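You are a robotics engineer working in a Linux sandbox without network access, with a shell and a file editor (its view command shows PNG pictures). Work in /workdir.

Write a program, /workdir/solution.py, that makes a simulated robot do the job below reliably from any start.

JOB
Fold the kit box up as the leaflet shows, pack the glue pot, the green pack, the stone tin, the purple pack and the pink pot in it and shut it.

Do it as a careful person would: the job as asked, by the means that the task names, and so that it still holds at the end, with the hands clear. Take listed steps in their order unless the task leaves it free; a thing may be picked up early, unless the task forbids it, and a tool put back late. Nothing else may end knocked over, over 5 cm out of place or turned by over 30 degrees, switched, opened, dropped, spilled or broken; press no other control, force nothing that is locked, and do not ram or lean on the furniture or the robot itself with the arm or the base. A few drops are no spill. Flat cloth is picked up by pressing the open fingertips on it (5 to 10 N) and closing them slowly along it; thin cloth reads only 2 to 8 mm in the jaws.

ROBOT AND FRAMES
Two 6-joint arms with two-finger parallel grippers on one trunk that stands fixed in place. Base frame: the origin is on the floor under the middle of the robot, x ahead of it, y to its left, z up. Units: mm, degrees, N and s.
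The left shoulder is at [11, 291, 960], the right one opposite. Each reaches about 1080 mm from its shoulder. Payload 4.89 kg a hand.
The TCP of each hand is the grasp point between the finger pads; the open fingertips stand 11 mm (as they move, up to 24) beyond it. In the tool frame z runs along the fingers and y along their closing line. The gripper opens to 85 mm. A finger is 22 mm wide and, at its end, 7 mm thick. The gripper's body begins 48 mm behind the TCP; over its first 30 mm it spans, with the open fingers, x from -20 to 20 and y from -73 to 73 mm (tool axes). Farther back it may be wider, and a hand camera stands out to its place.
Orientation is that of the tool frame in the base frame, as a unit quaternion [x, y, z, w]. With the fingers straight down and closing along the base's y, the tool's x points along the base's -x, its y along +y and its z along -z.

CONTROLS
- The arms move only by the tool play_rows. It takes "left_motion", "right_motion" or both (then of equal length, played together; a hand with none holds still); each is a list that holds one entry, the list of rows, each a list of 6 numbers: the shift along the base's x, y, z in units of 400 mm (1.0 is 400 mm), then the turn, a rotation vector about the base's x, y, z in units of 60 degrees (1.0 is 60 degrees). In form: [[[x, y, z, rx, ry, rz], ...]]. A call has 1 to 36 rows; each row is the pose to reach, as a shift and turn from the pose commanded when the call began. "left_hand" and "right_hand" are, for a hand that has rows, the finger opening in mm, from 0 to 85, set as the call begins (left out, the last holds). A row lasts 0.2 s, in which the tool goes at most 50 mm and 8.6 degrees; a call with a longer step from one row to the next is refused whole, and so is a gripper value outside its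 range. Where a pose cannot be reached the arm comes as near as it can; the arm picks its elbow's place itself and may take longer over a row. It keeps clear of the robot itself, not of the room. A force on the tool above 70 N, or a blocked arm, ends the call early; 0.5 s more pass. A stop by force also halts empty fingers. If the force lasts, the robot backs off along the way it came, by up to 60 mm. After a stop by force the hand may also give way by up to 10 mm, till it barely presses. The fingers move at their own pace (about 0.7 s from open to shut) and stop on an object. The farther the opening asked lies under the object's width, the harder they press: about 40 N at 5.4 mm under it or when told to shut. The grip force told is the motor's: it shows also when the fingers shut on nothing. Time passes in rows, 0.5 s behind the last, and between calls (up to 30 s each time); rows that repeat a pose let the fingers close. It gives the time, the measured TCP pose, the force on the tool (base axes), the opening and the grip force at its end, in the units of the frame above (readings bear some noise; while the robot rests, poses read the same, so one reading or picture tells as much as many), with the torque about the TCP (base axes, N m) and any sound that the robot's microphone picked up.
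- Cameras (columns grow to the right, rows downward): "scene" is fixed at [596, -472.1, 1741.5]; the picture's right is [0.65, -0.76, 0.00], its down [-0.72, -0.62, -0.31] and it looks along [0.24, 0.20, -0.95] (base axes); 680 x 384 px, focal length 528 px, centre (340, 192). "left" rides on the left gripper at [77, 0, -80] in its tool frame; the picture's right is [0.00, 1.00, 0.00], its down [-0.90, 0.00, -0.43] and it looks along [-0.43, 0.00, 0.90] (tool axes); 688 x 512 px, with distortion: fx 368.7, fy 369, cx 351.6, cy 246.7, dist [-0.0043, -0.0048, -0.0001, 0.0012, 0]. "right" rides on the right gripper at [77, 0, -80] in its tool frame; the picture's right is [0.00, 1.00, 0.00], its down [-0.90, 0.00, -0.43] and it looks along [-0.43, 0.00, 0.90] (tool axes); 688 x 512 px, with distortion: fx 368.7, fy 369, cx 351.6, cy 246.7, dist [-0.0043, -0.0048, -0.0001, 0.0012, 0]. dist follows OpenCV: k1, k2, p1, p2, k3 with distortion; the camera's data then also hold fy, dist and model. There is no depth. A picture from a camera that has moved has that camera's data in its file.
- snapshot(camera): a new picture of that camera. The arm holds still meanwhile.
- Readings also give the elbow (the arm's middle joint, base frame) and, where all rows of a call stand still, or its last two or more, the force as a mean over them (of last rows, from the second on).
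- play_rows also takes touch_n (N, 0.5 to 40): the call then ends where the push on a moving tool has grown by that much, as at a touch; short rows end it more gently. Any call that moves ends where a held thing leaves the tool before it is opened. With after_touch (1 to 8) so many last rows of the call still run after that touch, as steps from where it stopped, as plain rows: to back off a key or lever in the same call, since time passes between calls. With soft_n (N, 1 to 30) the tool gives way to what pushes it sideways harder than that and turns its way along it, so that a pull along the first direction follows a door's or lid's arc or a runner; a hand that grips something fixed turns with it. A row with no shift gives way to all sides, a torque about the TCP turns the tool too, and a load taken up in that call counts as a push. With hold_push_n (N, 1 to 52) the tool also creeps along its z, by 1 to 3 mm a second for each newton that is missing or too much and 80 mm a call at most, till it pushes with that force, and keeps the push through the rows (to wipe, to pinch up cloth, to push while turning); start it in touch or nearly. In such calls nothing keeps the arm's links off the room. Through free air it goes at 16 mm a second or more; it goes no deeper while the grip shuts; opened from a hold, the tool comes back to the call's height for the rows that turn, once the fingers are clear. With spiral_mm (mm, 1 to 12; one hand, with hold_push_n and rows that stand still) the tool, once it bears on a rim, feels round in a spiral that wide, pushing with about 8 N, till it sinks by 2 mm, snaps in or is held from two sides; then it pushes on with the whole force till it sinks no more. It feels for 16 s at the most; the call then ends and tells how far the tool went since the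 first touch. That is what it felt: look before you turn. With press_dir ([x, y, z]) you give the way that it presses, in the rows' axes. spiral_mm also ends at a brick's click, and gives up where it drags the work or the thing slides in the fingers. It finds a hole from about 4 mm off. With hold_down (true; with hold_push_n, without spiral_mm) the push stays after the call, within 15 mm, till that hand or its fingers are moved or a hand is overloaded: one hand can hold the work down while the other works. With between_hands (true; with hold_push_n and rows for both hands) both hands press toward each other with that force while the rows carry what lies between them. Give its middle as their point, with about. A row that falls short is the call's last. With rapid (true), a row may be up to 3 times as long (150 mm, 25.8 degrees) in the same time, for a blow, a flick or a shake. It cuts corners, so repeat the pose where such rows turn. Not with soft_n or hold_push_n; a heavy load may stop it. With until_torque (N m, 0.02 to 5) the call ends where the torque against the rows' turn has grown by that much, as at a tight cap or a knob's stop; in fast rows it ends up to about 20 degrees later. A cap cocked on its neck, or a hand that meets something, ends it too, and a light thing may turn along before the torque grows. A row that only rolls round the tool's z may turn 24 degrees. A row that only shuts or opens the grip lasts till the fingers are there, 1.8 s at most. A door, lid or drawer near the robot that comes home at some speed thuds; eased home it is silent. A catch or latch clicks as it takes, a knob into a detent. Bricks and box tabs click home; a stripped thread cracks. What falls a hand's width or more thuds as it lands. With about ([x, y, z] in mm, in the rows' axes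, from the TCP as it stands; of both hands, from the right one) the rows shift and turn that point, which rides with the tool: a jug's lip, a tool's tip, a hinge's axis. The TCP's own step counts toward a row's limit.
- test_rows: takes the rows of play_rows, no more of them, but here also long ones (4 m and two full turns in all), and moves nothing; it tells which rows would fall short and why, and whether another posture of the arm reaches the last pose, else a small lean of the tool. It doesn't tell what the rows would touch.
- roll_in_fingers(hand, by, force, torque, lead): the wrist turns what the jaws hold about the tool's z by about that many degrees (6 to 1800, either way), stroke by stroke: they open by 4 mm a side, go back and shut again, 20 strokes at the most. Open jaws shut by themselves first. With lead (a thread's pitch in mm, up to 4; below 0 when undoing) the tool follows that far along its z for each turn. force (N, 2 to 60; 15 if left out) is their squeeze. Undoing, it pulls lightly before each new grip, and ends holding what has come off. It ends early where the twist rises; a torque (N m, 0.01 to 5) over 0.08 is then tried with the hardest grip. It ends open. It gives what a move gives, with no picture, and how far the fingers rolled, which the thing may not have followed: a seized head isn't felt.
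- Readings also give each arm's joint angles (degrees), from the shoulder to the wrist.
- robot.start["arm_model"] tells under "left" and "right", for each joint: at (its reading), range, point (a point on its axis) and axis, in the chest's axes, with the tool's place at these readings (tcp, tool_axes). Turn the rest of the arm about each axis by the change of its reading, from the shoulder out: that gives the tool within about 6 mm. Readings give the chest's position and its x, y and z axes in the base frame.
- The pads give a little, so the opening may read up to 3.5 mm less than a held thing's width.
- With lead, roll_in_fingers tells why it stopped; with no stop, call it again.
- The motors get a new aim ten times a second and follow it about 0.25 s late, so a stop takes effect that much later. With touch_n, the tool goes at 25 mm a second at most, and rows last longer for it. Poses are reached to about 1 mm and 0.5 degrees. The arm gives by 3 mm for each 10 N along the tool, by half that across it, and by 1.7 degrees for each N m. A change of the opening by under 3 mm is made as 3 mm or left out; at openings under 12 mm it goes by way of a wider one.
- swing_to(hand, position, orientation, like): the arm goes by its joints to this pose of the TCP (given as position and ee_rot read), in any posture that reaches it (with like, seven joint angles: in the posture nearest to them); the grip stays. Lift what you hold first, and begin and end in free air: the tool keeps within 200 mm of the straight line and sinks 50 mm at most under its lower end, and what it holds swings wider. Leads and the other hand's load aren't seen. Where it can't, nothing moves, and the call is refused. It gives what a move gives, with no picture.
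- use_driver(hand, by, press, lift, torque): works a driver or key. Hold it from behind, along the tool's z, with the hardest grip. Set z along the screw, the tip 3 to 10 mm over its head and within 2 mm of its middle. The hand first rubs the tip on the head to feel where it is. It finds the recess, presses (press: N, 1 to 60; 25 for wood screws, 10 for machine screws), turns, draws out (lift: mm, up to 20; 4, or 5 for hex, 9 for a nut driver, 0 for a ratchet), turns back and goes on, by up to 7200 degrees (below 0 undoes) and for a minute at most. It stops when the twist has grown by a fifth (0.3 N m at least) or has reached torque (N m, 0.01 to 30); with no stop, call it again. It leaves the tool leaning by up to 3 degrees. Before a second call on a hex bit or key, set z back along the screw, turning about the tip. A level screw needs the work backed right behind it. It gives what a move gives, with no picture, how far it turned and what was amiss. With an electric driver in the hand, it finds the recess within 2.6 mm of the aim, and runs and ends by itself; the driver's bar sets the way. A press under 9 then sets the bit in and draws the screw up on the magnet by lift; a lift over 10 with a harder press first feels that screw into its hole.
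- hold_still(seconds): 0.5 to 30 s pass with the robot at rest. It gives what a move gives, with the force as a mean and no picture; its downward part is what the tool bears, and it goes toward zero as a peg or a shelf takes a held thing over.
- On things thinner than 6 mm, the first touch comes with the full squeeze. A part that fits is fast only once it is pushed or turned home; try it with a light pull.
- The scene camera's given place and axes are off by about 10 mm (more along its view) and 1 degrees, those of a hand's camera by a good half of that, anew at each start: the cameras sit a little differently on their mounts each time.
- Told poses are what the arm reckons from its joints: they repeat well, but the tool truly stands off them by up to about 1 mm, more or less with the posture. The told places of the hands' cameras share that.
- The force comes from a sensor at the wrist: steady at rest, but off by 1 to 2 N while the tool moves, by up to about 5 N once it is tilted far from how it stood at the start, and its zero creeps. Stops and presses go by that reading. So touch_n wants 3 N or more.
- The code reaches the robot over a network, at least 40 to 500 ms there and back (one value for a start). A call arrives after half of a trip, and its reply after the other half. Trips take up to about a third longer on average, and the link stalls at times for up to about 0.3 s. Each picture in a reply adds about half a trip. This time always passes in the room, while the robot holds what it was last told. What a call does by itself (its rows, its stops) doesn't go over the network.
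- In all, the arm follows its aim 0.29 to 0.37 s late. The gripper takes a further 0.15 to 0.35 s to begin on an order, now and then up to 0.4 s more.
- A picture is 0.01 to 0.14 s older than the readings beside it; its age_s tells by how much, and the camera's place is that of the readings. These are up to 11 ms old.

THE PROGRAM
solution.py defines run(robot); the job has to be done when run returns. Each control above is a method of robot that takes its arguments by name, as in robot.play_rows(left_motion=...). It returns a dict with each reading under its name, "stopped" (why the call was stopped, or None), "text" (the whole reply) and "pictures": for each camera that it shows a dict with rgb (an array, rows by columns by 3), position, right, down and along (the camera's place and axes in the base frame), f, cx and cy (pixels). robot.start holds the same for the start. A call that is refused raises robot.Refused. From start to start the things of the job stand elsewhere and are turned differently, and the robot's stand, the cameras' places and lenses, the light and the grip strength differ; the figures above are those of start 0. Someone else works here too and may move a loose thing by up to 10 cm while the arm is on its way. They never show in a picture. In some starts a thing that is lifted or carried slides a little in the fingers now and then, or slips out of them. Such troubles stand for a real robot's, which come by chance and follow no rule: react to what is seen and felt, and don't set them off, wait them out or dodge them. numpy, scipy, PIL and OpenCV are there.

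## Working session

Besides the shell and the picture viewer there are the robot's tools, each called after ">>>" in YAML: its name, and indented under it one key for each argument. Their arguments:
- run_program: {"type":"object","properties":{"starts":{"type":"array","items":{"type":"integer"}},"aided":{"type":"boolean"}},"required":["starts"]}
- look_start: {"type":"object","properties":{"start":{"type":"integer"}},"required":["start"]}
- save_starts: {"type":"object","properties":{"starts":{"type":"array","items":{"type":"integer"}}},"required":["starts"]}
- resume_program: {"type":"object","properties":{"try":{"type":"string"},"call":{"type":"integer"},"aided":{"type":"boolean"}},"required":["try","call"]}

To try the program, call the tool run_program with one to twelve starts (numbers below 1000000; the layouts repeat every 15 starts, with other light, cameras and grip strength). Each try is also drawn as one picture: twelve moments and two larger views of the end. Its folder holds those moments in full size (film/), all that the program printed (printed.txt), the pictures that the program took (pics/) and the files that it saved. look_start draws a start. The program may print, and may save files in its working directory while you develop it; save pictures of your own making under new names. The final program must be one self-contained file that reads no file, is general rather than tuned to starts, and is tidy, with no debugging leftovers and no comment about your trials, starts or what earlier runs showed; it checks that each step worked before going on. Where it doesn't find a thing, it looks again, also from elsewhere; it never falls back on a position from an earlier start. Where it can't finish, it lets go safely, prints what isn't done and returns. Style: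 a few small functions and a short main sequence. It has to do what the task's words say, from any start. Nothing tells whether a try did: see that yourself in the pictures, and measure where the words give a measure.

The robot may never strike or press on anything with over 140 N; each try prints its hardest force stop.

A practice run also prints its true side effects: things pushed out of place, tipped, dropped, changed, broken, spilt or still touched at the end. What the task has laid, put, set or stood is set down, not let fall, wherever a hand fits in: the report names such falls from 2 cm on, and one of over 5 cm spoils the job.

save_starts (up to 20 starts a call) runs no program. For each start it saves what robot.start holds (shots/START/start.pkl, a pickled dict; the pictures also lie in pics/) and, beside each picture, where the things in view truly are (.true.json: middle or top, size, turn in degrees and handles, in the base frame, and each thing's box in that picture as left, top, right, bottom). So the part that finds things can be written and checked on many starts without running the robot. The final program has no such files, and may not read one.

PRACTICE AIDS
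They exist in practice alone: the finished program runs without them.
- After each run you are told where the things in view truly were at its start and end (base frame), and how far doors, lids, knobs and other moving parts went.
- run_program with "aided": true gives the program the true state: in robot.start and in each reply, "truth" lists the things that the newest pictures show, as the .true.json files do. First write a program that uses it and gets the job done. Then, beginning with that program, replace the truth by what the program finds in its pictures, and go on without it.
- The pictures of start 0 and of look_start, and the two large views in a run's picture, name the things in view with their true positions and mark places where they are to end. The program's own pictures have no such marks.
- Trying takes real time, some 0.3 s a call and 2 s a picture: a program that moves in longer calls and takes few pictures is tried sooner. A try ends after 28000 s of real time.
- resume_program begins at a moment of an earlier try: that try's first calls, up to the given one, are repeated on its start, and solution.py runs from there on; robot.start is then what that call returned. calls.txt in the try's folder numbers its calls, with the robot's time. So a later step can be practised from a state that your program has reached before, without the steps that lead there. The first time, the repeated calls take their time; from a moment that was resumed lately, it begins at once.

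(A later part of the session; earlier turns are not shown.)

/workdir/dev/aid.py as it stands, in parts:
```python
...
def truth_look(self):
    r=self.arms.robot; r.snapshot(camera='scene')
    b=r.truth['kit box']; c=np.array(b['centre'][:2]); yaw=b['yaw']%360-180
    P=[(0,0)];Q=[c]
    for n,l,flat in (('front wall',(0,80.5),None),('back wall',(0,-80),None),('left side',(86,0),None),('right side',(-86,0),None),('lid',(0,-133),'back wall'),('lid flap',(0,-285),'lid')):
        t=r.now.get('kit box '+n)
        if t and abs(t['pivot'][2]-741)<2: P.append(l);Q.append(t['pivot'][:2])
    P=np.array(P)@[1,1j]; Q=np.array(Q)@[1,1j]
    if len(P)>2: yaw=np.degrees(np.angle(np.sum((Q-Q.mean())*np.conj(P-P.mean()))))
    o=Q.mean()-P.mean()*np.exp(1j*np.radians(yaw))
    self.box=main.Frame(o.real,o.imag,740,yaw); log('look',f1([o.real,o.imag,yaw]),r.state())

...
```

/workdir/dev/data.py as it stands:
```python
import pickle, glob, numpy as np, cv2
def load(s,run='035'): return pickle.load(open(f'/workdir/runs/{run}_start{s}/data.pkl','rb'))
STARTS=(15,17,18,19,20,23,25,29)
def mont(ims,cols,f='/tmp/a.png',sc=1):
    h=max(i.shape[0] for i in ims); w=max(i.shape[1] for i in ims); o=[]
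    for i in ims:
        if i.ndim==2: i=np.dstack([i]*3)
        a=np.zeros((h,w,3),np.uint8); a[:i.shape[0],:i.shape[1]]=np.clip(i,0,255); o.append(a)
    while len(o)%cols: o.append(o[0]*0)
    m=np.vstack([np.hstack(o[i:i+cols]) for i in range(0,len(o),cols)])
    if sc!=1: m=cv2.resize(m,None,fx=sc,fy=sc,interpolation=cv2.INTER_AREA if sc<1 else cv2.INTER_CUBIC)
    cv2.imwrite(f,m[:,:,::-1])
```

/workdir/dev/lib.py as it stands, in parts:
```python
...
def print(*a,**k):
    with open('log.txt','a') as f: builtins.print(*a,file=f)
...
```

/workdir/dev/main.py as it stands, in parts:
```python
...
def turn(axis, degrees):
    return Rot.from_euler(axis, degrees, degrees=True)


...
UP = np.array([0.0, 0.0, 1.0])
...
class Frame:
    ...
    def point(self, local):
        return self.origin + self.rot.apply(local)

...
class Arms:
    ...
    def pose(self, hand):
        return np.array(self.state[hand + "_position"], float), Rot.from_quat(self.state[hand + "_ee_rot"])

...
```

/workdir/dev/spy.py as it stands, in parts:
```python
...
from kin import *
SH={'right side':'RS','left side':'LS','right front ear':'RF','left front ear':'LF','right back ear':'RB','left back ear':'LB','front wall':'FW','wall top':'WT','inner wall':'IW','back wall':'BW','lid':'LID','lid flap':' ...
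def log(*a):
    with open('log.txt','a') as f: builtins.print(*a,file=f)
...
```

View /tmp/a.png

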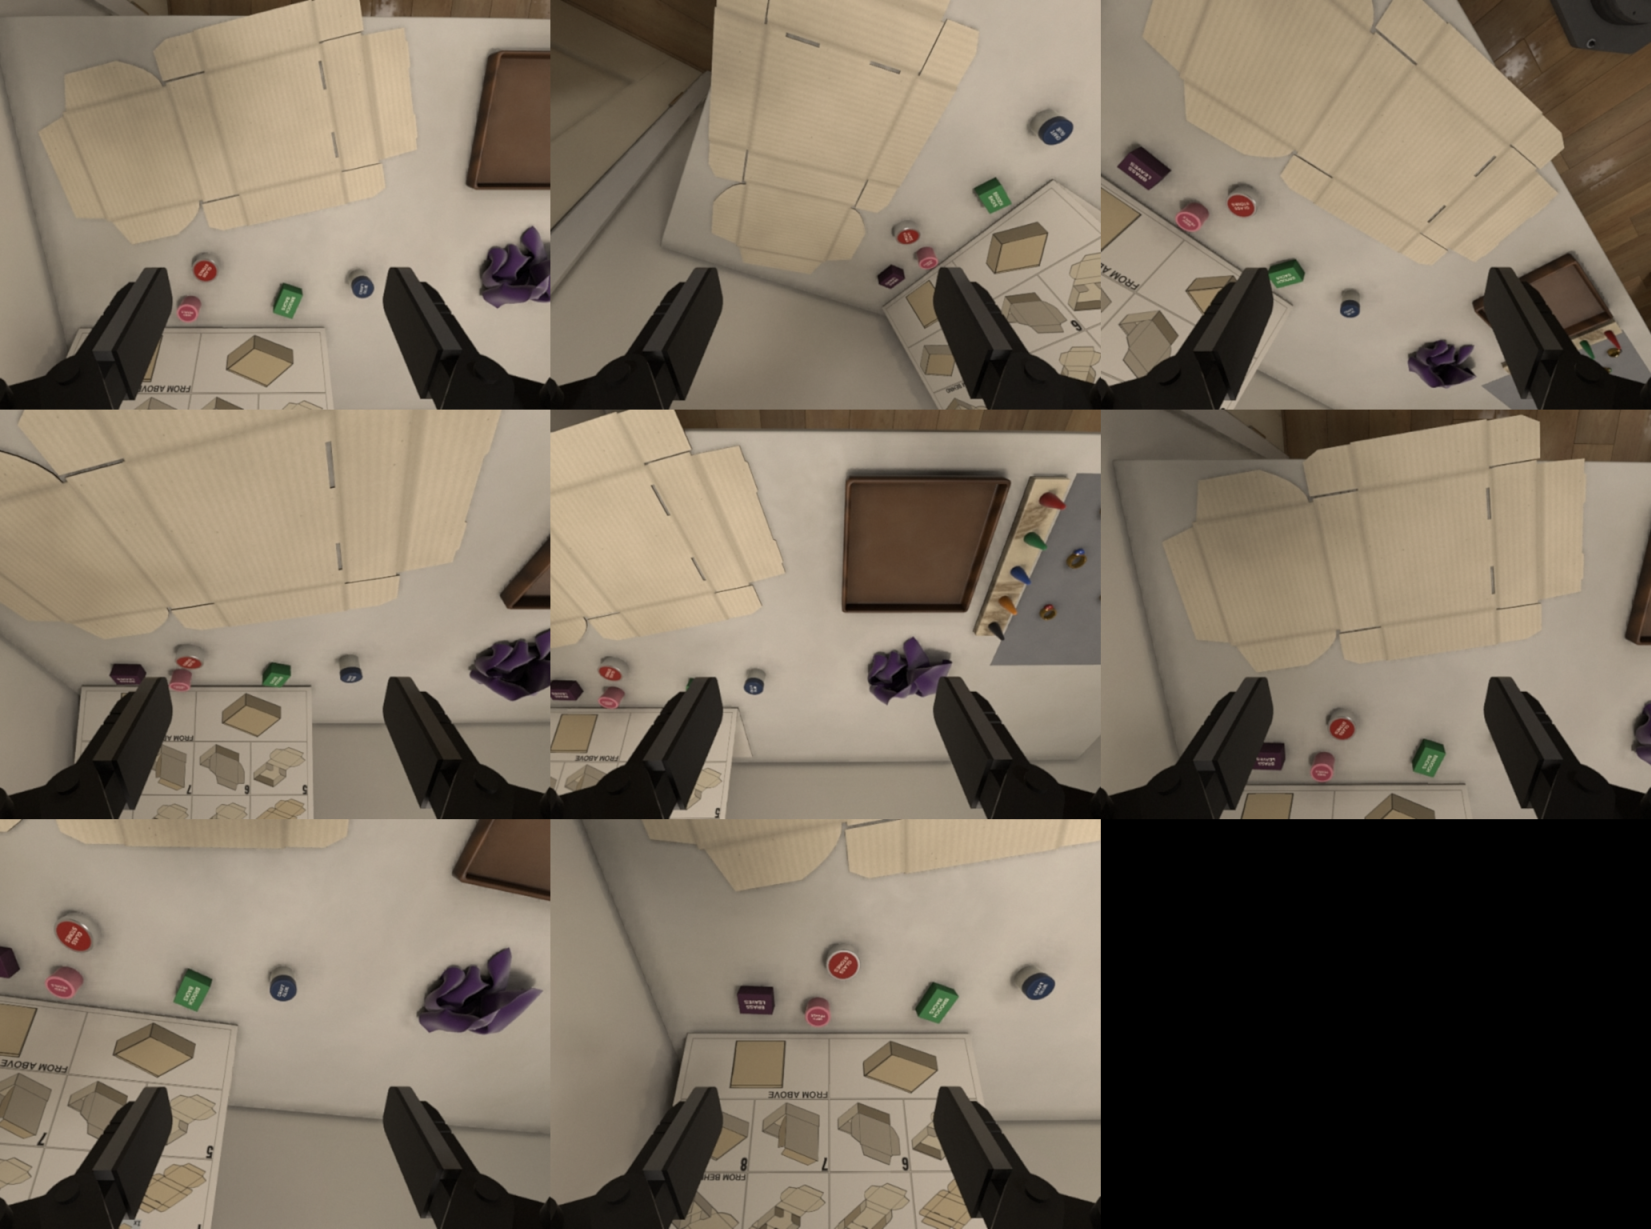

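```bash
cd /workdir/dev && python3 -c "
from data import *
ims=[]
for s in STARTS:
    d=load(s); ims+=[d[0][1]['rgb'],d[7][1]['rgb']]
mont(ims,4,sc=0.7)
"
```

```text
(no output)
```

View /tmp/a.png

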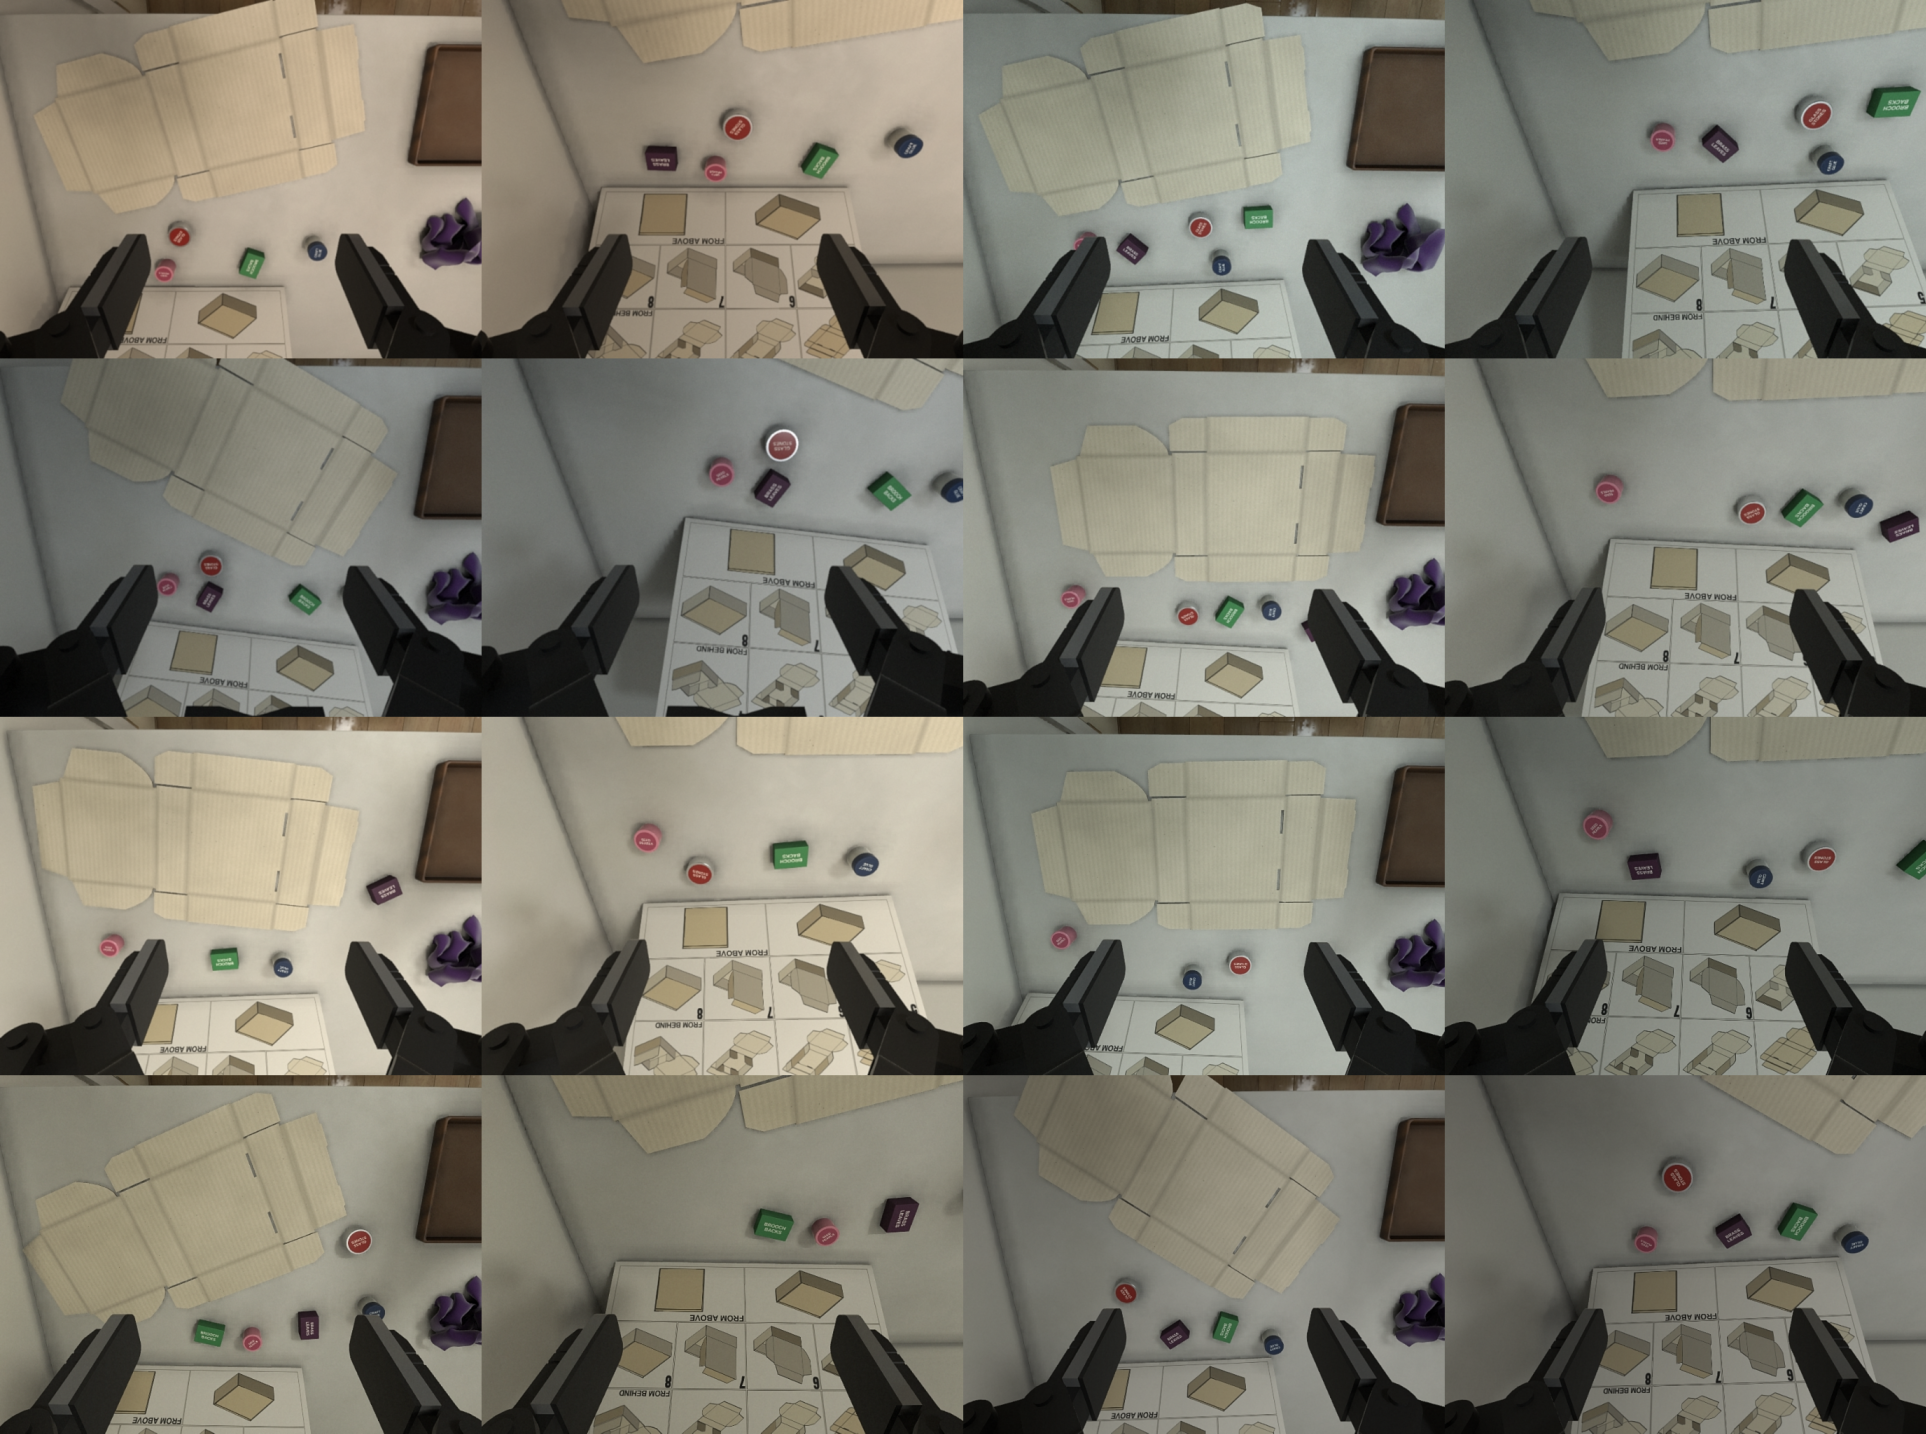

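```bash
cd /workdir/dev && python3 -c "
from data import *
ims=[]
for s in STARTS:
    d=load(s); r=d[0][1]['rgb'].astype(np.float32)+4
    L=np.log(r); c=(L[...,0]+L[...,1])/2-L[...,2]
    c=cv2.GaussianBlur(c,(0,0),.8)
    m=np.median(c); print(s,np.percentile(c,[10,30,50,70,80,90]).round(3))
    ims+=[(c-m+.1)*700]
mont(ims,3,sc=0.9)
"
```

```text
15 [0.138 0.152 0.174 0.238 0.256 0.27 ]
17 [0.007 0.019 0.036 0.109 0.124 0.212]
18 [0.002 0.014 0.024 0.102 0.11  0.122]
19 [0.032 0.044 0.056 0.128 0.134 0.151]
20 [0.104 0.115 0.127 0.2   0.204 0.219]
23 [0.03  0.041 0.055 0.128 0.136 0.154]
25 [0.104 0.121 0.133 0.21  0.222 0.235]
29 [0.048 0.062 0.077 0.146 0.162 0.183]
```

View /tmp/a.png

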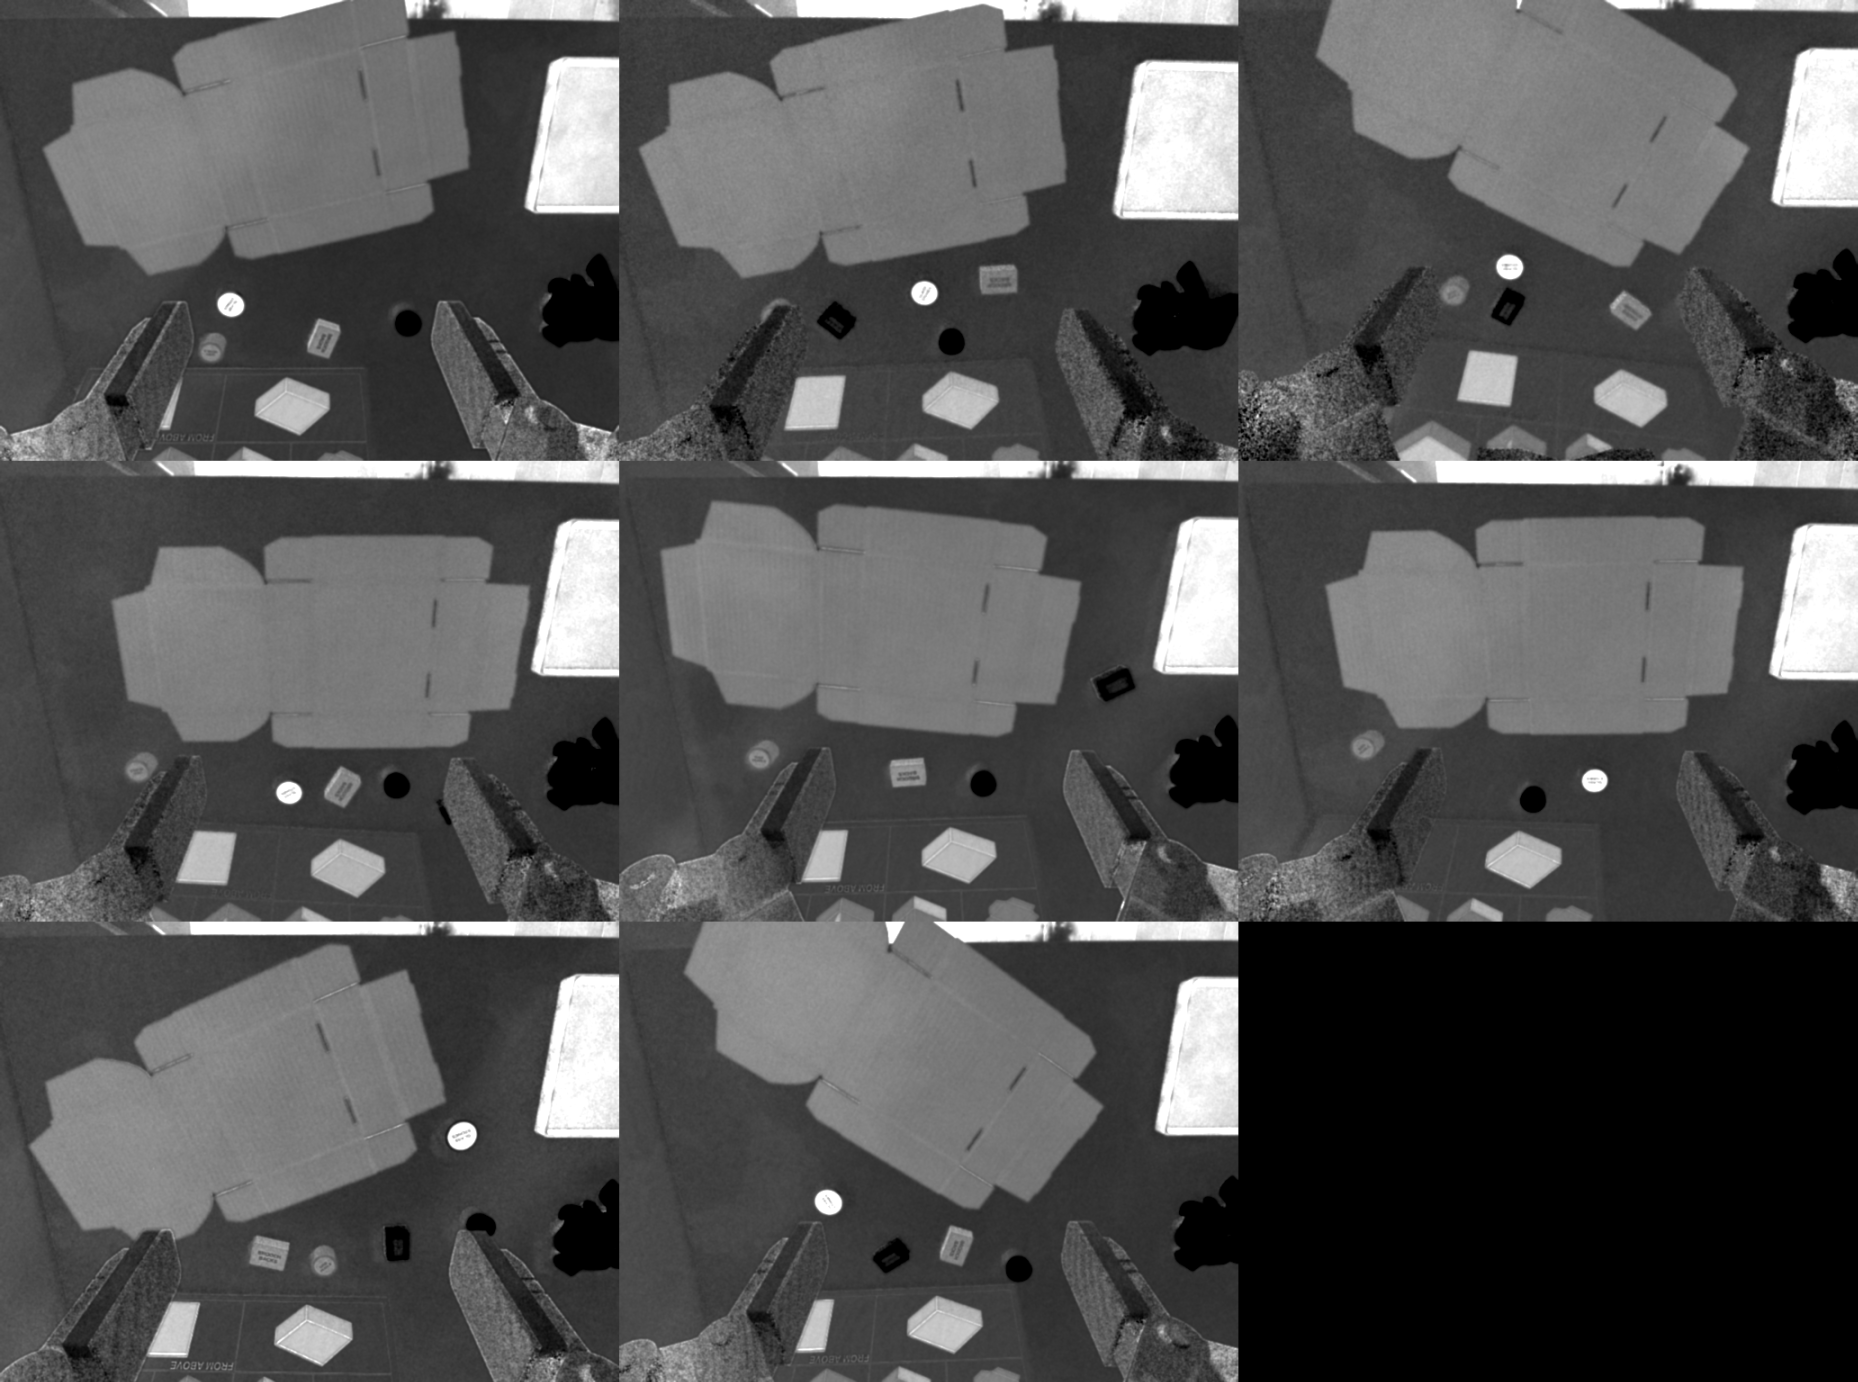

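```bash
cd /workdir && ls runs | tr '\n' ' '; for r in 026 027 028 029 030 031 032 033; do echo "== $r"; grep -h "^look" runs/${r}*/log.txt | cut -c1-150 | sed 's/ @.*//' ; done
```

```text
002_start7 003_start7 004_start7 005_start7 006_start7 007_start7 008_start7 009_start7 010_start7 011_start7 012_start7 013_start7 014_start7 015_start7 016_start7 017_start7 018_start7 019_start7 020_start7 021_start7 022_start7 023_start7 024_start7 025_start7 026_start7 027_start7 028_start7 029_start7 030_start7 031_start7 032_start7 033_start7 034_start18 034_start19 034_start25 034_start29 035_start15 035_start17 035_start18 035_start19 035_start20 035_start23 035_start25 035_start29 == 026
look [702.7 -209.5 1.7] RS=88 RF=90 LF=90 RB=85 LB=84 FW=90 WT=56 IW=123
look [702.7 -209.5 1.7] RS=88 RF=90 LF=90 RB=85 LB=84 FW=90 WT=55 IW=123
== 027
look [702.7 -209.5 1.7] RS=88 RF=90 LF=90 RB=85 LB=84 FW=90 WT=56 IW=123
look [702.7 -209.5 1.7] RS=88 RF=90 LF=90 RB=85 LB=84 FW=90 WT=55 IW=123
look [703.4 -208.3 1.9] RS=88 LS=88 RF=90 LF=90 RB=85 LB=84 FW=90 WT=55 IW=122
look [703.4 -208.3 1.9] RS=88 LS=88 RF=90 LF=90 RB=85 LB=84 FW=90 WT=55 IW=122
look [703.9 -208.2 2.0] RS=88 LS=88 RF=90 LF=90 RB=85 LB=84 FW=90 WT=64 IW=114
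look [703.9 -208.2 2.0] RS=89 LS=89 RF=90 LF=90 RB=85 LB=84 FW=90 WT=84 IW=96 BW=-2
look [704.4 -208.2 2.0] RS=89 LS=89 RF=90 LF=90 RB=85 LB=84 FW=90 WT=85 IW=95 BW=-2
look [705.1 -207.7 3.0] RS=89 LS=89 RF=90 LF=90 RB=85 LB=84 FW=90 WT=91 IW=90 BW=-2
look [705.1 -207.7 3.0] RS=89 LS=89 RF=90 LF=90 RB=85 LB=84 FW=90 WT=93 IW=88 BW=-2
look [706.1 -207.2 3.0] RS=90 LS=90 RF=90 LF=90 RB=85 LB=84 FW=90 WT=97 IW=84 BW=-2
look [706.1 -207.2 3.0] RS=90 LS=90 RF=90 LF=90 RB=85 LB=84 FW=90 WT=97 IW=84 BW=-2
look [706.1 -207.2 3.0] RS=90 LS=90 RF=90 LF=90 RB=85 LB=84 FW=90 WT=97 IW=84
look [704.6 -208.9 1.9] RS=90 LS=90 RF=90 RB=85 LB=84 FW=90 WT=96 IW=84
look [704.5 -208.8 1.8] RS=90 LS=90 RF=90 RB=85 LB=84 FW=90 WT=95 IW=84
look [704.5 -208.8 1.8] RS=90 LS=90 RF=90 RB=85 LB=84 FW=90 WT=95 IW=84
== 028
look [702.6 -209.3 1.9] RS=85 LS=83 LF=82 RB=85 LB=84 FW=50 IW=86
look [702.7 -209.5 1.7] RS=88 RF=90 LF=90 RB=85 LB=84 FW=90 WT=54 IW=123
look [702.7 -209.9 2.0] RS=89 LS=89 RF=90 LF=90 RB=85 LB=84 FW=90 WT=85 IW=96
look [702.8 -209.3 1.9] RS=89 LS=89 RF=90 LF=90 RB=85 LB=84 FW=90 WT=83 IW=96
look [702.8 -209.3 1.9] RS=89 LS=89 LF=90 RB=85 LB=84 FW=90 WT=83 IW=96
look [703.5 -71.8 1.1] RS=89 RF=90 FW=90 WT=82 IW=97
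look [703.6 -70.9 1.2] RS=89 LS=89 RB=84 LB=84 FL=102
look [703.9 -70.8 1.1] RS=89 LS=89 RB=84 LB=84 FL=102 LW=21
look [703.9 -70.8 1.1] RS=89 LS=89 RB=84 LB=84 FL=102 LW=101
look [704.9 -70.5 1.4] RS=89 LS=89 RB=84 LB=84 FL=102 RW=24 LW=101
look [704.9 -70.5 1.4] RS=89 LS=89 RB=84 LB=84 FL=102 RW=102 LW=101
== 029
look [703.7 -70.9 1.5] RS=89 LS=89 RB=84 LB=84 FL=102 RW=102 LW=101
look [703.7 -70.9 1.5] RS=89 LS=89 RB=84 LB=84 FL=102 RW=102 LW=101
look [704.1 -70.6 1.6] RS=89 LS=89 RF=90 LF=90 FW=90 WT=82 IW=97 LID=8 FL=83
look [704.1 -70.4 1.6] RS=89 LS=89 RF=90 LF=90 RB=85 LB=84 FW=90 WT=82 IW=97
look [704.1 -70.4 1.6] RS=89 LS=89 RF=90 LF=90 FW=90 WT=82 IW=97 FL=94
look [704.1 -70.4 1.6] RS=89 LS=89 RF=90 LF=90 FW=90 WT=82 IW=97 FL=94
look [704.4 -70.2 2.0] RF=90 LF=90 FW=90 WT=82 IW=97 FL=94 RW=102 LW=101
look [704.4 -70.2 2.0] RF=90 LF=90 FW=90 WT=82 IW=97 LID=7 FL=94 RW=102 LW=101
look [704.4 -70.2 2.0] RF=90 LF=90 FW=90 WT=82 IW=97 LID=14 FL=94 RW=102 LW=101
look [704.4 -70.3 1.6] LS=89 RF=90 LF=90 FW=90 WT=82 IW=97 LID=29 FL=94 RW=102 LW=101
look [704.3 -70.4 1.7] RS=89 LS=89 RF=90 LF=90 FW=90 WT=82 IW=97 LID=44 FL=94
look [704.4 -70.3 1.6] LS=89 RF=90 LF=90 FW=90 WT=82 IW=97 LID=59 FL=94 RW=102 LW=101
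look [704.1 -70.3 1.6] RS=89 RF=90 LF=90 FW=90 WT=82 IW=97 LID=74 FL=102 RW=102 LW=101
look [704.0 -70.8 1.5] RS=89 RF=90 LF=90 FW=90 WT=82 IW=97 LID=90 FL=103 RW=102 LW=101
look [704.4 -70.7 1.7] RS=90 LS=90 RF=90 LF=90 FW=90 WT=82 IW=97 BW=90 LID=92 FL=103
look [704.4 -70.7 1.7] RS=90 LS=90 RF=90 LF=90 FW=90 WT=82 IW=97 BW=87 LID=82 FL=102
look [704.0 -71.8 1.5] RS=90 RF=90 LF=90 RB=89 FW=90 WT=82 IW=97 LID=60 FL=102
== 030
look [702.8 -209.3 1.9] RS=89 LS=89 LF=90 RB=85 LB=84 FW=90 WT=83 IW=96
look [703.1 -49.9 0.8] RS=89 RF=90 FW=90 WT=82 IW=97
look [703.0 -49.0 0.8] RS=89 LS=89 RB=84 LB=84 FL=61
look [703.0 -49.0 0.8] RS=89 LS=89 RB=84 LB=84 FL=61 LW=22
look [703.0 -49.0 0.8] RS=89 LS=89 RB=84 LB=84 FL=61 LW=98
look [704.1 -48.9 1.2] RS=89 LS=89 RB=84 LB=84 FL=61 RW=24 LW=98
look [704.0 -49.0 1.2] RS=89 LS=89 RB=84 LB=84 FL=61 RW=98 LW=98
look [703.0 -49.0 1.2] RS=89 LS=89 RB=84 LB=84 FL=61 RW=98 LW=98
look [703.4 -48.9 1.2] RS=89 LS=89 RF=90 LF=90 FW=90 WT=82 IW=97 LID=9 RW=98
look [703.7 -48.9 1.3] RS=89 LS=89 RF=90 LF=90 RB=85 FW=90 WT=82 IW=97 FL=61
look [704.1 -48.4 1.6] RS=89 LS=89 RF=90 LF=90 FW=90 WT=82 IW=97 LID=-3 FL=22
look [704.0 -48.1 1.4] RS=89 LS=89 RF=90 LF=90 FW=90 WT=82 IW=97 LID=-3 FL=22
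look [704.0 -48.9 1.4] RS=89 LS=89 RF=90 LF=90 LB=84 FW=90 WT=82 IW=97
look [704.0 -48.8 1.4] RF=90 LF=90 RB=85 LB=84 FW=90 WT=82 IW=97 BW=6
look [704.0 -48.9 1.4] LS=89 RF=90 LF=90 RB=85 LB=84 FW=90 WT=82 IW=97 BW=6
look [704.0 -49.1 1.4] RS=89 LS=89 LF=90 RB=85 LB=84 FW=90 WT=82 IW=97 BW=6
look [704.0 -49.1 1.4] RS=89 RF=90 LF=90 RB=85 LB=84 FW=90 WT=82 IW=97 BW=6
look [704.0 -49.1 1.4] RS=89 RF=90 LF=90 RB=85 LB=84 FW=90 WT=82 IW=97 BW=6
look [704.0 -49.1 1.4] RS=89 LS=89 RF=90 LF=90 RB=85 LB=84 FW=90 WT=82 IW=97 BW=6
look [704.0 -49.1 1.4] RS=89 LS=89 RF=90 LF=90 RB=85 LB=84 FW=90 WT=82 IW=97 BW=6
look [704.0 -49.1 1.4] RS=89 LS=89 RF=90 LF=90 RB=85 LB=84 FW=90 WT=82 IW=97 BW=6
look [704.0 -49.1 1.4] RS=89 RF=90 LF=90 RB=85 LB=84 FW=90 WT=82 IW=97 BW=6
look [704.0 -49.1 1.4] RS=89 RF=90 LF=90 RB=85 LB=84 FW=90 WT=82 IW=97 BW=6
== 031
look [702.8 -209.3 1.9] RS=89 LS=89 RB=85 LB=84 FW=90 WT=83 IW=96
look [702.2 -50.2 0.5] RS=89 RB=84 FW=90 WT=82 IW=97
look [702.3 -49.3 0.6] RS=89 LS=89 RB=84 LB=84 FL=62
look [702.3 -49.3 0.6] RS=89 LS=89 RB=84 LB=84 FL=62 LW=21
look [702.3 -49.3 0.6] RS=89 LS=89 RB=84 LB=84 FL=62 LW=98
look [703.7 -48.8 0.9] RS=89 LS=89 RB=84 LB=84 FL=62 RW=23 LW=98
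look [703.4 -48.8 1.0] RS=89 LS=89 RB=84 LB=84 FL=62 RW=98 LW=98
look [701.9 -49.5 0.8] RS=89 LS=89 RB=84 LB=84 FL=62 RW=98 LW=98
look [702.0 -49.1 0.7] RS=89 LS=89 RB=85 FW=90 WT=82 IW=97 LID=9 RW=98 LW=98
look [702.0 -49.1 0.7] RS=89 LS=89 RB=85 LB=84 FW=90 WT=82 IW=97 BW=9 FL=62
look [702.3 -48.6 1.0] RS=89 LS=89 RB=85 LB=85 FW=90 WT=82 IW=97 FL=62
look [702.0 -48.8 0.8] RS=89 FW=90 WT=82 IW=97 FL=62 RW=98 LW=97
look [702.0 -48.7 0.9] RS=89 LS=89 RF=90 LB=85 FW=90 WT=82 IW=97 BW=36 LW=97
look [702.0 -48.7 0.9] RS=89 LS=89 LB=85 FW=90 WT=82 IW=97 BW=36 LW=97
look [693.8 -46.1 -4.0] RS=89 LS=89 LB=84 FW=90 WT=82 IW=97 BW=34 LW=98
look [680.8 -39.3 -13.3] RS=89 LS=89 RF=90 LB=84 FW=90 WT=82 IW=97 BW=34 LW=98
look [680.7 -39.1 -13.3] RS=89 RF=90 FW=90 WT=82 IW=97 FL=62 RW=98 LW=98
look [680.9 -39.2 -13.0] RF=90 LF=90 FW=90 WT=82 IW=97 LID=4 FL=74 RW=98 LW=97
look [681.3 -38.6 -13.2] RF=90 LF=90 FW=90 WT=82 IW=97 LID=73 FL=106 RW=98 LW=97
== 032
look [702.1 -48.6 0.9] RS=89 LS=89 RB=85 LB=85 FW=90 WT=82 IW=97 FL=62
look [702.0 -48.8 0.8] RS=89 FW=90 WT=82 IW=97 FL=62 RW=98 LW=97
look [702.0 -48.7 0.9] RS=89 LS=89 RF=90 LB=85 FW=90 WT=82 IW=97 BW=36 LW=97
look [702.0 -48.7 0.9] RS=89 LS=89 LB=85 FW=90 WT=82 IW=97 BW=36 LW=97
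look [702.0 -48.7 0.9] RS=89 LS=89 LB=85 FW=90 WT=82 IW=97 BW=36 LW=97
look [702.0 -48.7 0.9] RS=89 LS=89 RF=90 LB=85 FW=90 WT=82 IW=97 BW=36 LW=97
look [702.1 -48.6 0.9] RS=89 LS=89 RF=90 LF=90 LB=85 FW=90 WT=82 IW=97 LW=97
== 033
look [702.1 -48.6 0.9] RS=89 LS=89 RB=85 LB=85 FW=90 WT=82 IW=97 FL=62
look [702.1 -48.6 0.9] RS=89 LS=89 RB=85 LB=85 FW=90 WT=82 IW=97 FL=62
look [702.1 -48.6 1.0] LS=89 FW=90 WT=82 IW=97 LID=6 FL=62 RW=98 LW=97
look [702.0 -48.8 0.7] RB=89 FW=90 WT=82 IW=97 BW=86 LID=6 FL=62 RW=98 LW=97
look [702.0 -48.7 0.9] RS=89 LS=89 RB=90 FW=90 WT=82 IW=97 BW=90 LID=51 FL=62
look [702.3 -44.8 1.1] RB=90 LB=90 FW=90 WT=82 IW=97 BW=90 LID=66 FL=62 RW=98 LW=97
look [702.1 -50.6 0.9] RS=89 LS=89 FW=90 WT=82 IW=97 LID=68 FL=101 LW=97
look [702.0 -49.3 0.7] RS=89 LS=89 FW=90 WT=82 IW=97 BW=87 LID=76 FL=109 RW=98 LW=97
look [702.1 -48.6 0.9] RS=89 LS=89 FW=90 WT=82 IW=97 LID=80 FL=113 RW=98 LW=97
look [702.0 -46.9 0.7] RS=89 LS=89 FW=90 WT=82 IW=97 LID=82 FL=93 RW=98 LW=97
look [702.1 -43.6 0.9] RS=90 LS=90 FW=90 WT=82 IW=97 LID=94 FL=85 RW=98 LW=97
look [702.1 -42.6 0.9] RS=90 LS=90 FW=90 WT=82 IW=97 LID=94 FL=85 LW=97
look [702.1 -42.6 0.9] RS=90 LS=90 FW=90 WT=82 IW=97 LID=94 FL=85 LW=97
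```

```bash
cd /workdir/dev && cat > vis.py <<'E'
import cv2
import numpy as np
from scipy.optimize import least_squares
from scipy.spatial.transform import Rotation as Rot
from main import Frame, UP, turn, unit

CARD = 0.09
LID = ((0, -329), (68, -329), (80, -285), (82, -279), (125, -262), (125.5, -187), (116, -166), (104, -151), (92, -142))
BODY = ((88, -136.5), (125, -136.5), (137.5, -124), (137.5, 124), (125, 136.5), (88, 136.5), (83, 142), (83, 190), (0, 190))


class Picture:
    def __init__(self, data, mount=np.zeros(6)):
        self.data = data
        self.log = np.log(cv2.GaussianBlur(data["rgb"].astype(np.float32), (0, 0), 0.7) + 4)
        yellow = self.log @ np.float32([0.5, 0.5, -1])
        counts, levels = np.histogram(yellow[self.log[..., 1] > np.log(45)], np.arange(-0.3, 0.5, 0.01))
        counts = np.convolve(counts, (1, 2, 1), "same")
        table = levels[np.argmax(counts > 0.3 * counts.max()):][:5]
        self.table = yellow[(yellow > table[0]) & (yellow < table[-1]) & (self.log[..., 1] > np.log(45))].mean()
        self.card = (yellow - self.table) / CARD
        self.card[self.log[..., 1] < np.log(35)] = np.nan
        self.remount(mount)

    def remount(self, mount):
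        told = np.column_stack([self.data[axis] for axis in ("right", "down", "along")])
        self.place = self.data["position"] + told @ mount[:3]
        self.axes = told @ Rot.from_rotvec(mount[3:], degrees=True).as_matrix()

    def project(self, points):
        ray = (points - self.place) @ self.axes
        x, y = np.moveaxis(ray[..., :2] / np.maximum(ray[..., 2:], 1), -1, 0).clip(-2, 2)
        k1, k2, p1, p2, k3 = self.data["dist"]
        r = np.minimum(x * x + y * y, 2)
        bulge = 1 + r * (k1 + r * (k2 + r * k3))
        return np.stack([self.data["cx"] + self.data["f"] * (x * bulge + 2 * p1 * x * y + p2 * (r + 2 * x * x)),
                         self.data["cy"] + self.data["fy"] * (y * bulge + 2 * p2 * x * y + p1 * (r + 2 * y * y))], -1)

    def sample(self, layer, points):
        return cv2.remap(layer, self.project(points).astype(np.float32), None, cv2.INTER_LINEAR,
                         borderMode=cv2.BORDER_CONSTANT, borderValue=(np.nan,) * 4)


def edges(*lines, spacing=4):
    """Points and outward normals along lines that run anticlockwise, and along their mirror images."""
    rows = []
    for line in lines:
        for start, end in zip(np.array(line, float), np.array(line[1:], float)):
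            length = np.linalg.norm(end - start)
            x, y = (end - start)[:2] / length
            rows += [[start + (end - start) * k / length, (y, -x, 0)] for k in np.arange(3, length - 2, spacing)]
    return np.concatenate([rows, np.array(rows) * (-1, 1, 1)])


def flat(line):
    return [(*corner, 1) for corner in line]


def grid(xs, ys, z):
    x, y = np.meshgrid(xs, ys, indexing="ij")
    return np.dstack([x, y, np.full(x.shape, z)])


def search(picture, model, z, yaws, xs, ys):
    """The place and turn at which most of the model's edges part card from table."""
    points = np.concatenate([model[:, 0] - 5 * model[:, 1], model[:, 0] + 5 * model[:, 1]])
    best = []
    for yaw in yaws:
        spots = grid(xs, ys, z).reshape(-1, 1, 3) + turn("z", yaw).apply(points)
        inner, outer = np.split(picture.sample(picture.card, spots), 2, axis=1)
        score = ((abs(inner - 1) < 0.5) & (abs(outer - 1) > 0.5)).mean(1)
        best.append((score.max(), *grid(xs, ys, z).reshape(-1, 3)[score.argmax()], yaw))
    return Frame(*max(best)[1:])


def match(picture, box, model, reach):
    """The model's points that show as a clean step from card to table, with the pixels of those steps."""
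    points, normals = box.point(model[:, 0]), box.rot.apply(model[:, 1])
    rise = np.outer(-np.sign(((picture.place - points) * normals).sum(1)), UP)
    steps = np.linspace(-reach - 4, reach + 4, 4 * reach + 17)
    card = picture.sample(picture.card, (points + rise)[:, None] + steps[:, None] * normals[:, None])
    inner, outer = card[:, :5].mean(1), card[:, -5:].mean(1)
    good = (abs(inner - 1) < 0.45) & (abs(outer) < 0.45) & (inner - outer > 0.6) & np.isfinite(card.sum(1))
    share = ((card[good] - outer[good, None]) / (inner - outer)[good, None]).clip(-0.1, 1.1)
    found = (points + rise)[good] + normals[good] * ((share.sum(1) - len(steps) / 2) / 2)[:, None]
    pixels = picture.project(found)
    along = picture.project(found + np.cross(normals[good], UP)) - pixels
    return (model[:, 0] + rise)[good], pixels, along[:, ::-1] * (1, -1) / np.linalg.norm(along, axis=1)[:, None], good


def fit(pictures, box, model, mount, calibrate=False):
    def misses(guess):
        frame = Frame(*guess[:2], box.origin[2], guess[2])
        for picture in pictures if calibrate else ():
            picture.remount(guess[3:])
        return np.concatenate([((picture.project(frame.point(points)) - pixels) * across).sum(1)
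                               for picture, (points, pixels, across, _) in zip(pictures, matches)])

    guess = [*box.origin[:2], box.yaw, *mount[:6 * calibrate]]
    for reach in (12, 6, 3, 3):
        matches = [match(picture, box, model, reach) for picture in pictures]
        guess = least_squares(misses, guess, loss="cauchy", f_scale=reach / 4).x
        box, miss = Frame(*guess[:2], box.origin[2], guess[2]), misses(guess)
    return box, guess[3:], miss, matches
E
cat > t1.py <<'E'
from data import *; from vis import *; import time
def tbox(T):
    b=T['kit box']; c=np.array(b['centre'][:2]); P=[(0,0)];Q=[c]
    for n,l in (('front wall',(0,80.5)),('back wall',(0,-80)),('left side',(86,0)),('right side',(-86,0)),('lid',(0,-133)),('lid flap',(0,-285)),('inner wall',(0,139.3))):
        t=T.get('kit box '+n)
        if t and abs(t['pivot'][2]-741)<2 and abs(t['now'])<1: P.append(l);Q.append(t['pivot'][:2])
    P=np.array(P)@[1,1j]; Q=np.array(Q)@[1,1j]
    yaw=np.degrees(np.angle(np.sum((Q-Q.mean())*np.conj(P-P.mean()))))
    o=Q.mean()-P.mean()*np.exp(1j*np.radians(yaw)); return np.array([o.real,o.imag,yaw])
if __name__=='__main__':
  M=edges(flat(LID),flat(BODY)); out={}
  for s in STARTS:
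    d=load(s); t=time.time(); P=[Picture(x[1]) for x in d[:4]]
    b=search(P[0],M[::5],740,range(-45,46,3),np.arange(640,880,6),np.arange(-360,-60,6)); t1=time.time()
    b1,_,m1,_=fit(P[:1],b,M,np.zeros(6))
    b2,mt,miss,ms=fit(P,b1,M,np.zeros(6),True)
    tb=tbox(d[3][2]); f=lambda b:np.round(np.r_[b.origin[:2],b.yaw]-tb,1)
    print(s,[round(p.table,3) for p in P],f(b),f(b1),f(b2),mt.round(1),len(miss),np.median(abs(miss)).round(2),round(t1-t,1),round(time.time()-t1,1))
    out[s]=(b2,mt)
  pickle.dump(out,open('/tmp/cal.pkl','wb'))
E
python3 t1.py
```

```text
15 [np.float32(0.148), np.float32(0.149), np.float32(0.15), np.float32(0.152)] [ 5.2 -5.6 -1.2] [ 1.9 -5.3 -0. ] [-1.   0.3  0.3] [-1.9 -3.9  0.7 -0.2  0.9 -0.1] 1022 0.5 1.0 0.2
17 [np.float32(0.02), np.float32(0.022), np.float32(0.02), np.float32(0.022)] [ 2.6 -1.9 -0. ] [ 4.  -0.6 -0.8] [-0.3  0.4  0.1] [-2.  -4.4  5.8  0.1  0.7 -0.7] 1028 0.55 0.8 0.2
18 [np.float32(0.016), np.float32(0.02), np.float32(0.016), np.float32(0.019)] [-6.1  2.6 -0. ] [-9.8  1.   0. ] [ 1.  -0.9  0. ] [-4.2  6.2  1.4 -0.5  0.3 -0. ] 871 0.52 0.8 0.2
19 [np.float32(0.043), np.float32(0.05), np.float32(0.041), np.float32(0.042)] [ 0.4 -1.6 -0.9] [-0.7 -0.3 -0.9] [-0.4  0.5 -0.1] [-5.5 -3.6  1.1 -0.6  0.7 -0.6] 1299 0.51 0.8 0.2
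20 [np.float32(0.113), np.float32(0.117), np.float32(0.112), np.float32(0.115)] [-0.3 10.1 -0.7] [-1.6  8.4 -0.5] [ 1.4  1.1 -0. ] [-4.9 -2.4 -2.8 -0.7 -0.2 -0.5] 1193 0.54 0.8 0.2
23 [np.float32(0.041), np.float32(0.043), np.float32(0.041), np.float32(0.045)] [ 7.6  7.4 -1.3] [ 3.9  5.2 -0.6] [-0.2  0.5  0.2] [-3.9 -0.3 -2.4  0.3  0.1 -0.7] 1203 0.52 1.0 0.3
25 [np.float32(0.119), np.float32(0.124), np.float32(0.12), np.float32(0.121)] [-5.1  4.8 -1. ] [-6.2  1.7 -0.3] [-1.1  1.3  0.1] [ 0.1 -2.4 14.1  0.1  0.2 -0.3] 1172 0.6 1.0 0.4
29 [np.float32(0.06), np.float32(0.063), np.float32(0.061), np.float32(0.063)] [4.  8.3 0.4] [4.3 7.9 0.5] [ 0.3  1.4 -0. ] [-2.2 -5.1 -0.8 -0.2 -0.6  0.5] 935 0.54 1.1 0.2
```

```bash
cd /workdir/dev && cat > t2.py <<'E'
from data import *; from vis import *
cal=pickle.load(open('/tmp/cal.pkl','rb'))
S=3; xs=np.arange(-150,150,1/S); ys=np.arange(-340,200,1/S); acc=[];acc2=[]
for s in STARTS:
    d=load(s); b,mt=cal[s]
    for x in d[:3]:
        p=Picture(x[1],mt); g=b.point(grid(xs,ys,1.).reshape(-1,3)).reshape(len(xs),len(ys),3)
        c=p.sample(p.card,g); c[c>1.8]=np.nan; acc.append(c); l=p.sample(p.log[...,1].copy(),g); acc2.append(l-np.nanmedian(l))
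m=np.nanmedian(acc,0); l=np.nanmedian(acc2,0); np.save('/tmp/m.npy',m)
im=np.dstack([np.clip(np.nan_to_num(l)*400+170+60*np.nan_to_num(m-1),0,255)]*3).astype(np.uint8).copy()
for L in (LID,BODY):
  for sx in (1,-1):
    pts=np.array([((y+340)*S,(sx*x+150)*S) for x,y in L]); cv2.polylines(im,[np.int32(pts*8)],False,(255,0,0),1,cv2.LINE_AA,3)
mont([im],1)
ms=np.nan_to_num((m+m[::-1])/2)
c=max(cv2.findContours((cv2.GaussianBlur(ms,(0,0),1)>.5).astype(np.uint8),cv2.RETR_EXTERNAL,cv2.CHAIN_APPROX_NONE)[0],key=len)
a=cv2.approxPolyDP(c,2.2,True)[:,0]
print([(round(float(r/S-150),1),round(float(q/S-340),1)) for q,r in a if r/S>150])
E
python3 t2.py 2>/dev/null
```

```text
[(0.7, -331.0), (64.3, -330.0), (66.3, -328.3), (77.7, -287.7), (82.7, -284.0), (85.7, -279.0), (122.7, -264.7), (127.0, -260.3), (127.0, -191.3), (125.7, -185.0), (117.7, -169.3), (107.0, -153.7), (97.3, -144.3), (89.3, -139.3), (84.0, -138.3), (83.0, -136.0), (86.7, -133.3), (89.3, -136.3), (92.0, -137.3), (125.0, -136.7), (128.7, -133.0), (136.3, -116.3), (136.3, -81.0), (138.0, -77.0), (138.0, 74.3), (136.3, 80.0), (136.3, 115.7), (127.7, 134.3), (125.0, 136.7), (91.3, 136.7), (86.3, 133.0), (83.7, 135.0), (80.0, 187.0), (78.0, 188.7), (66.7, 189.0), (60.7, 191.3), (35.7, 191.3), (27.0, 188.7)]
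```

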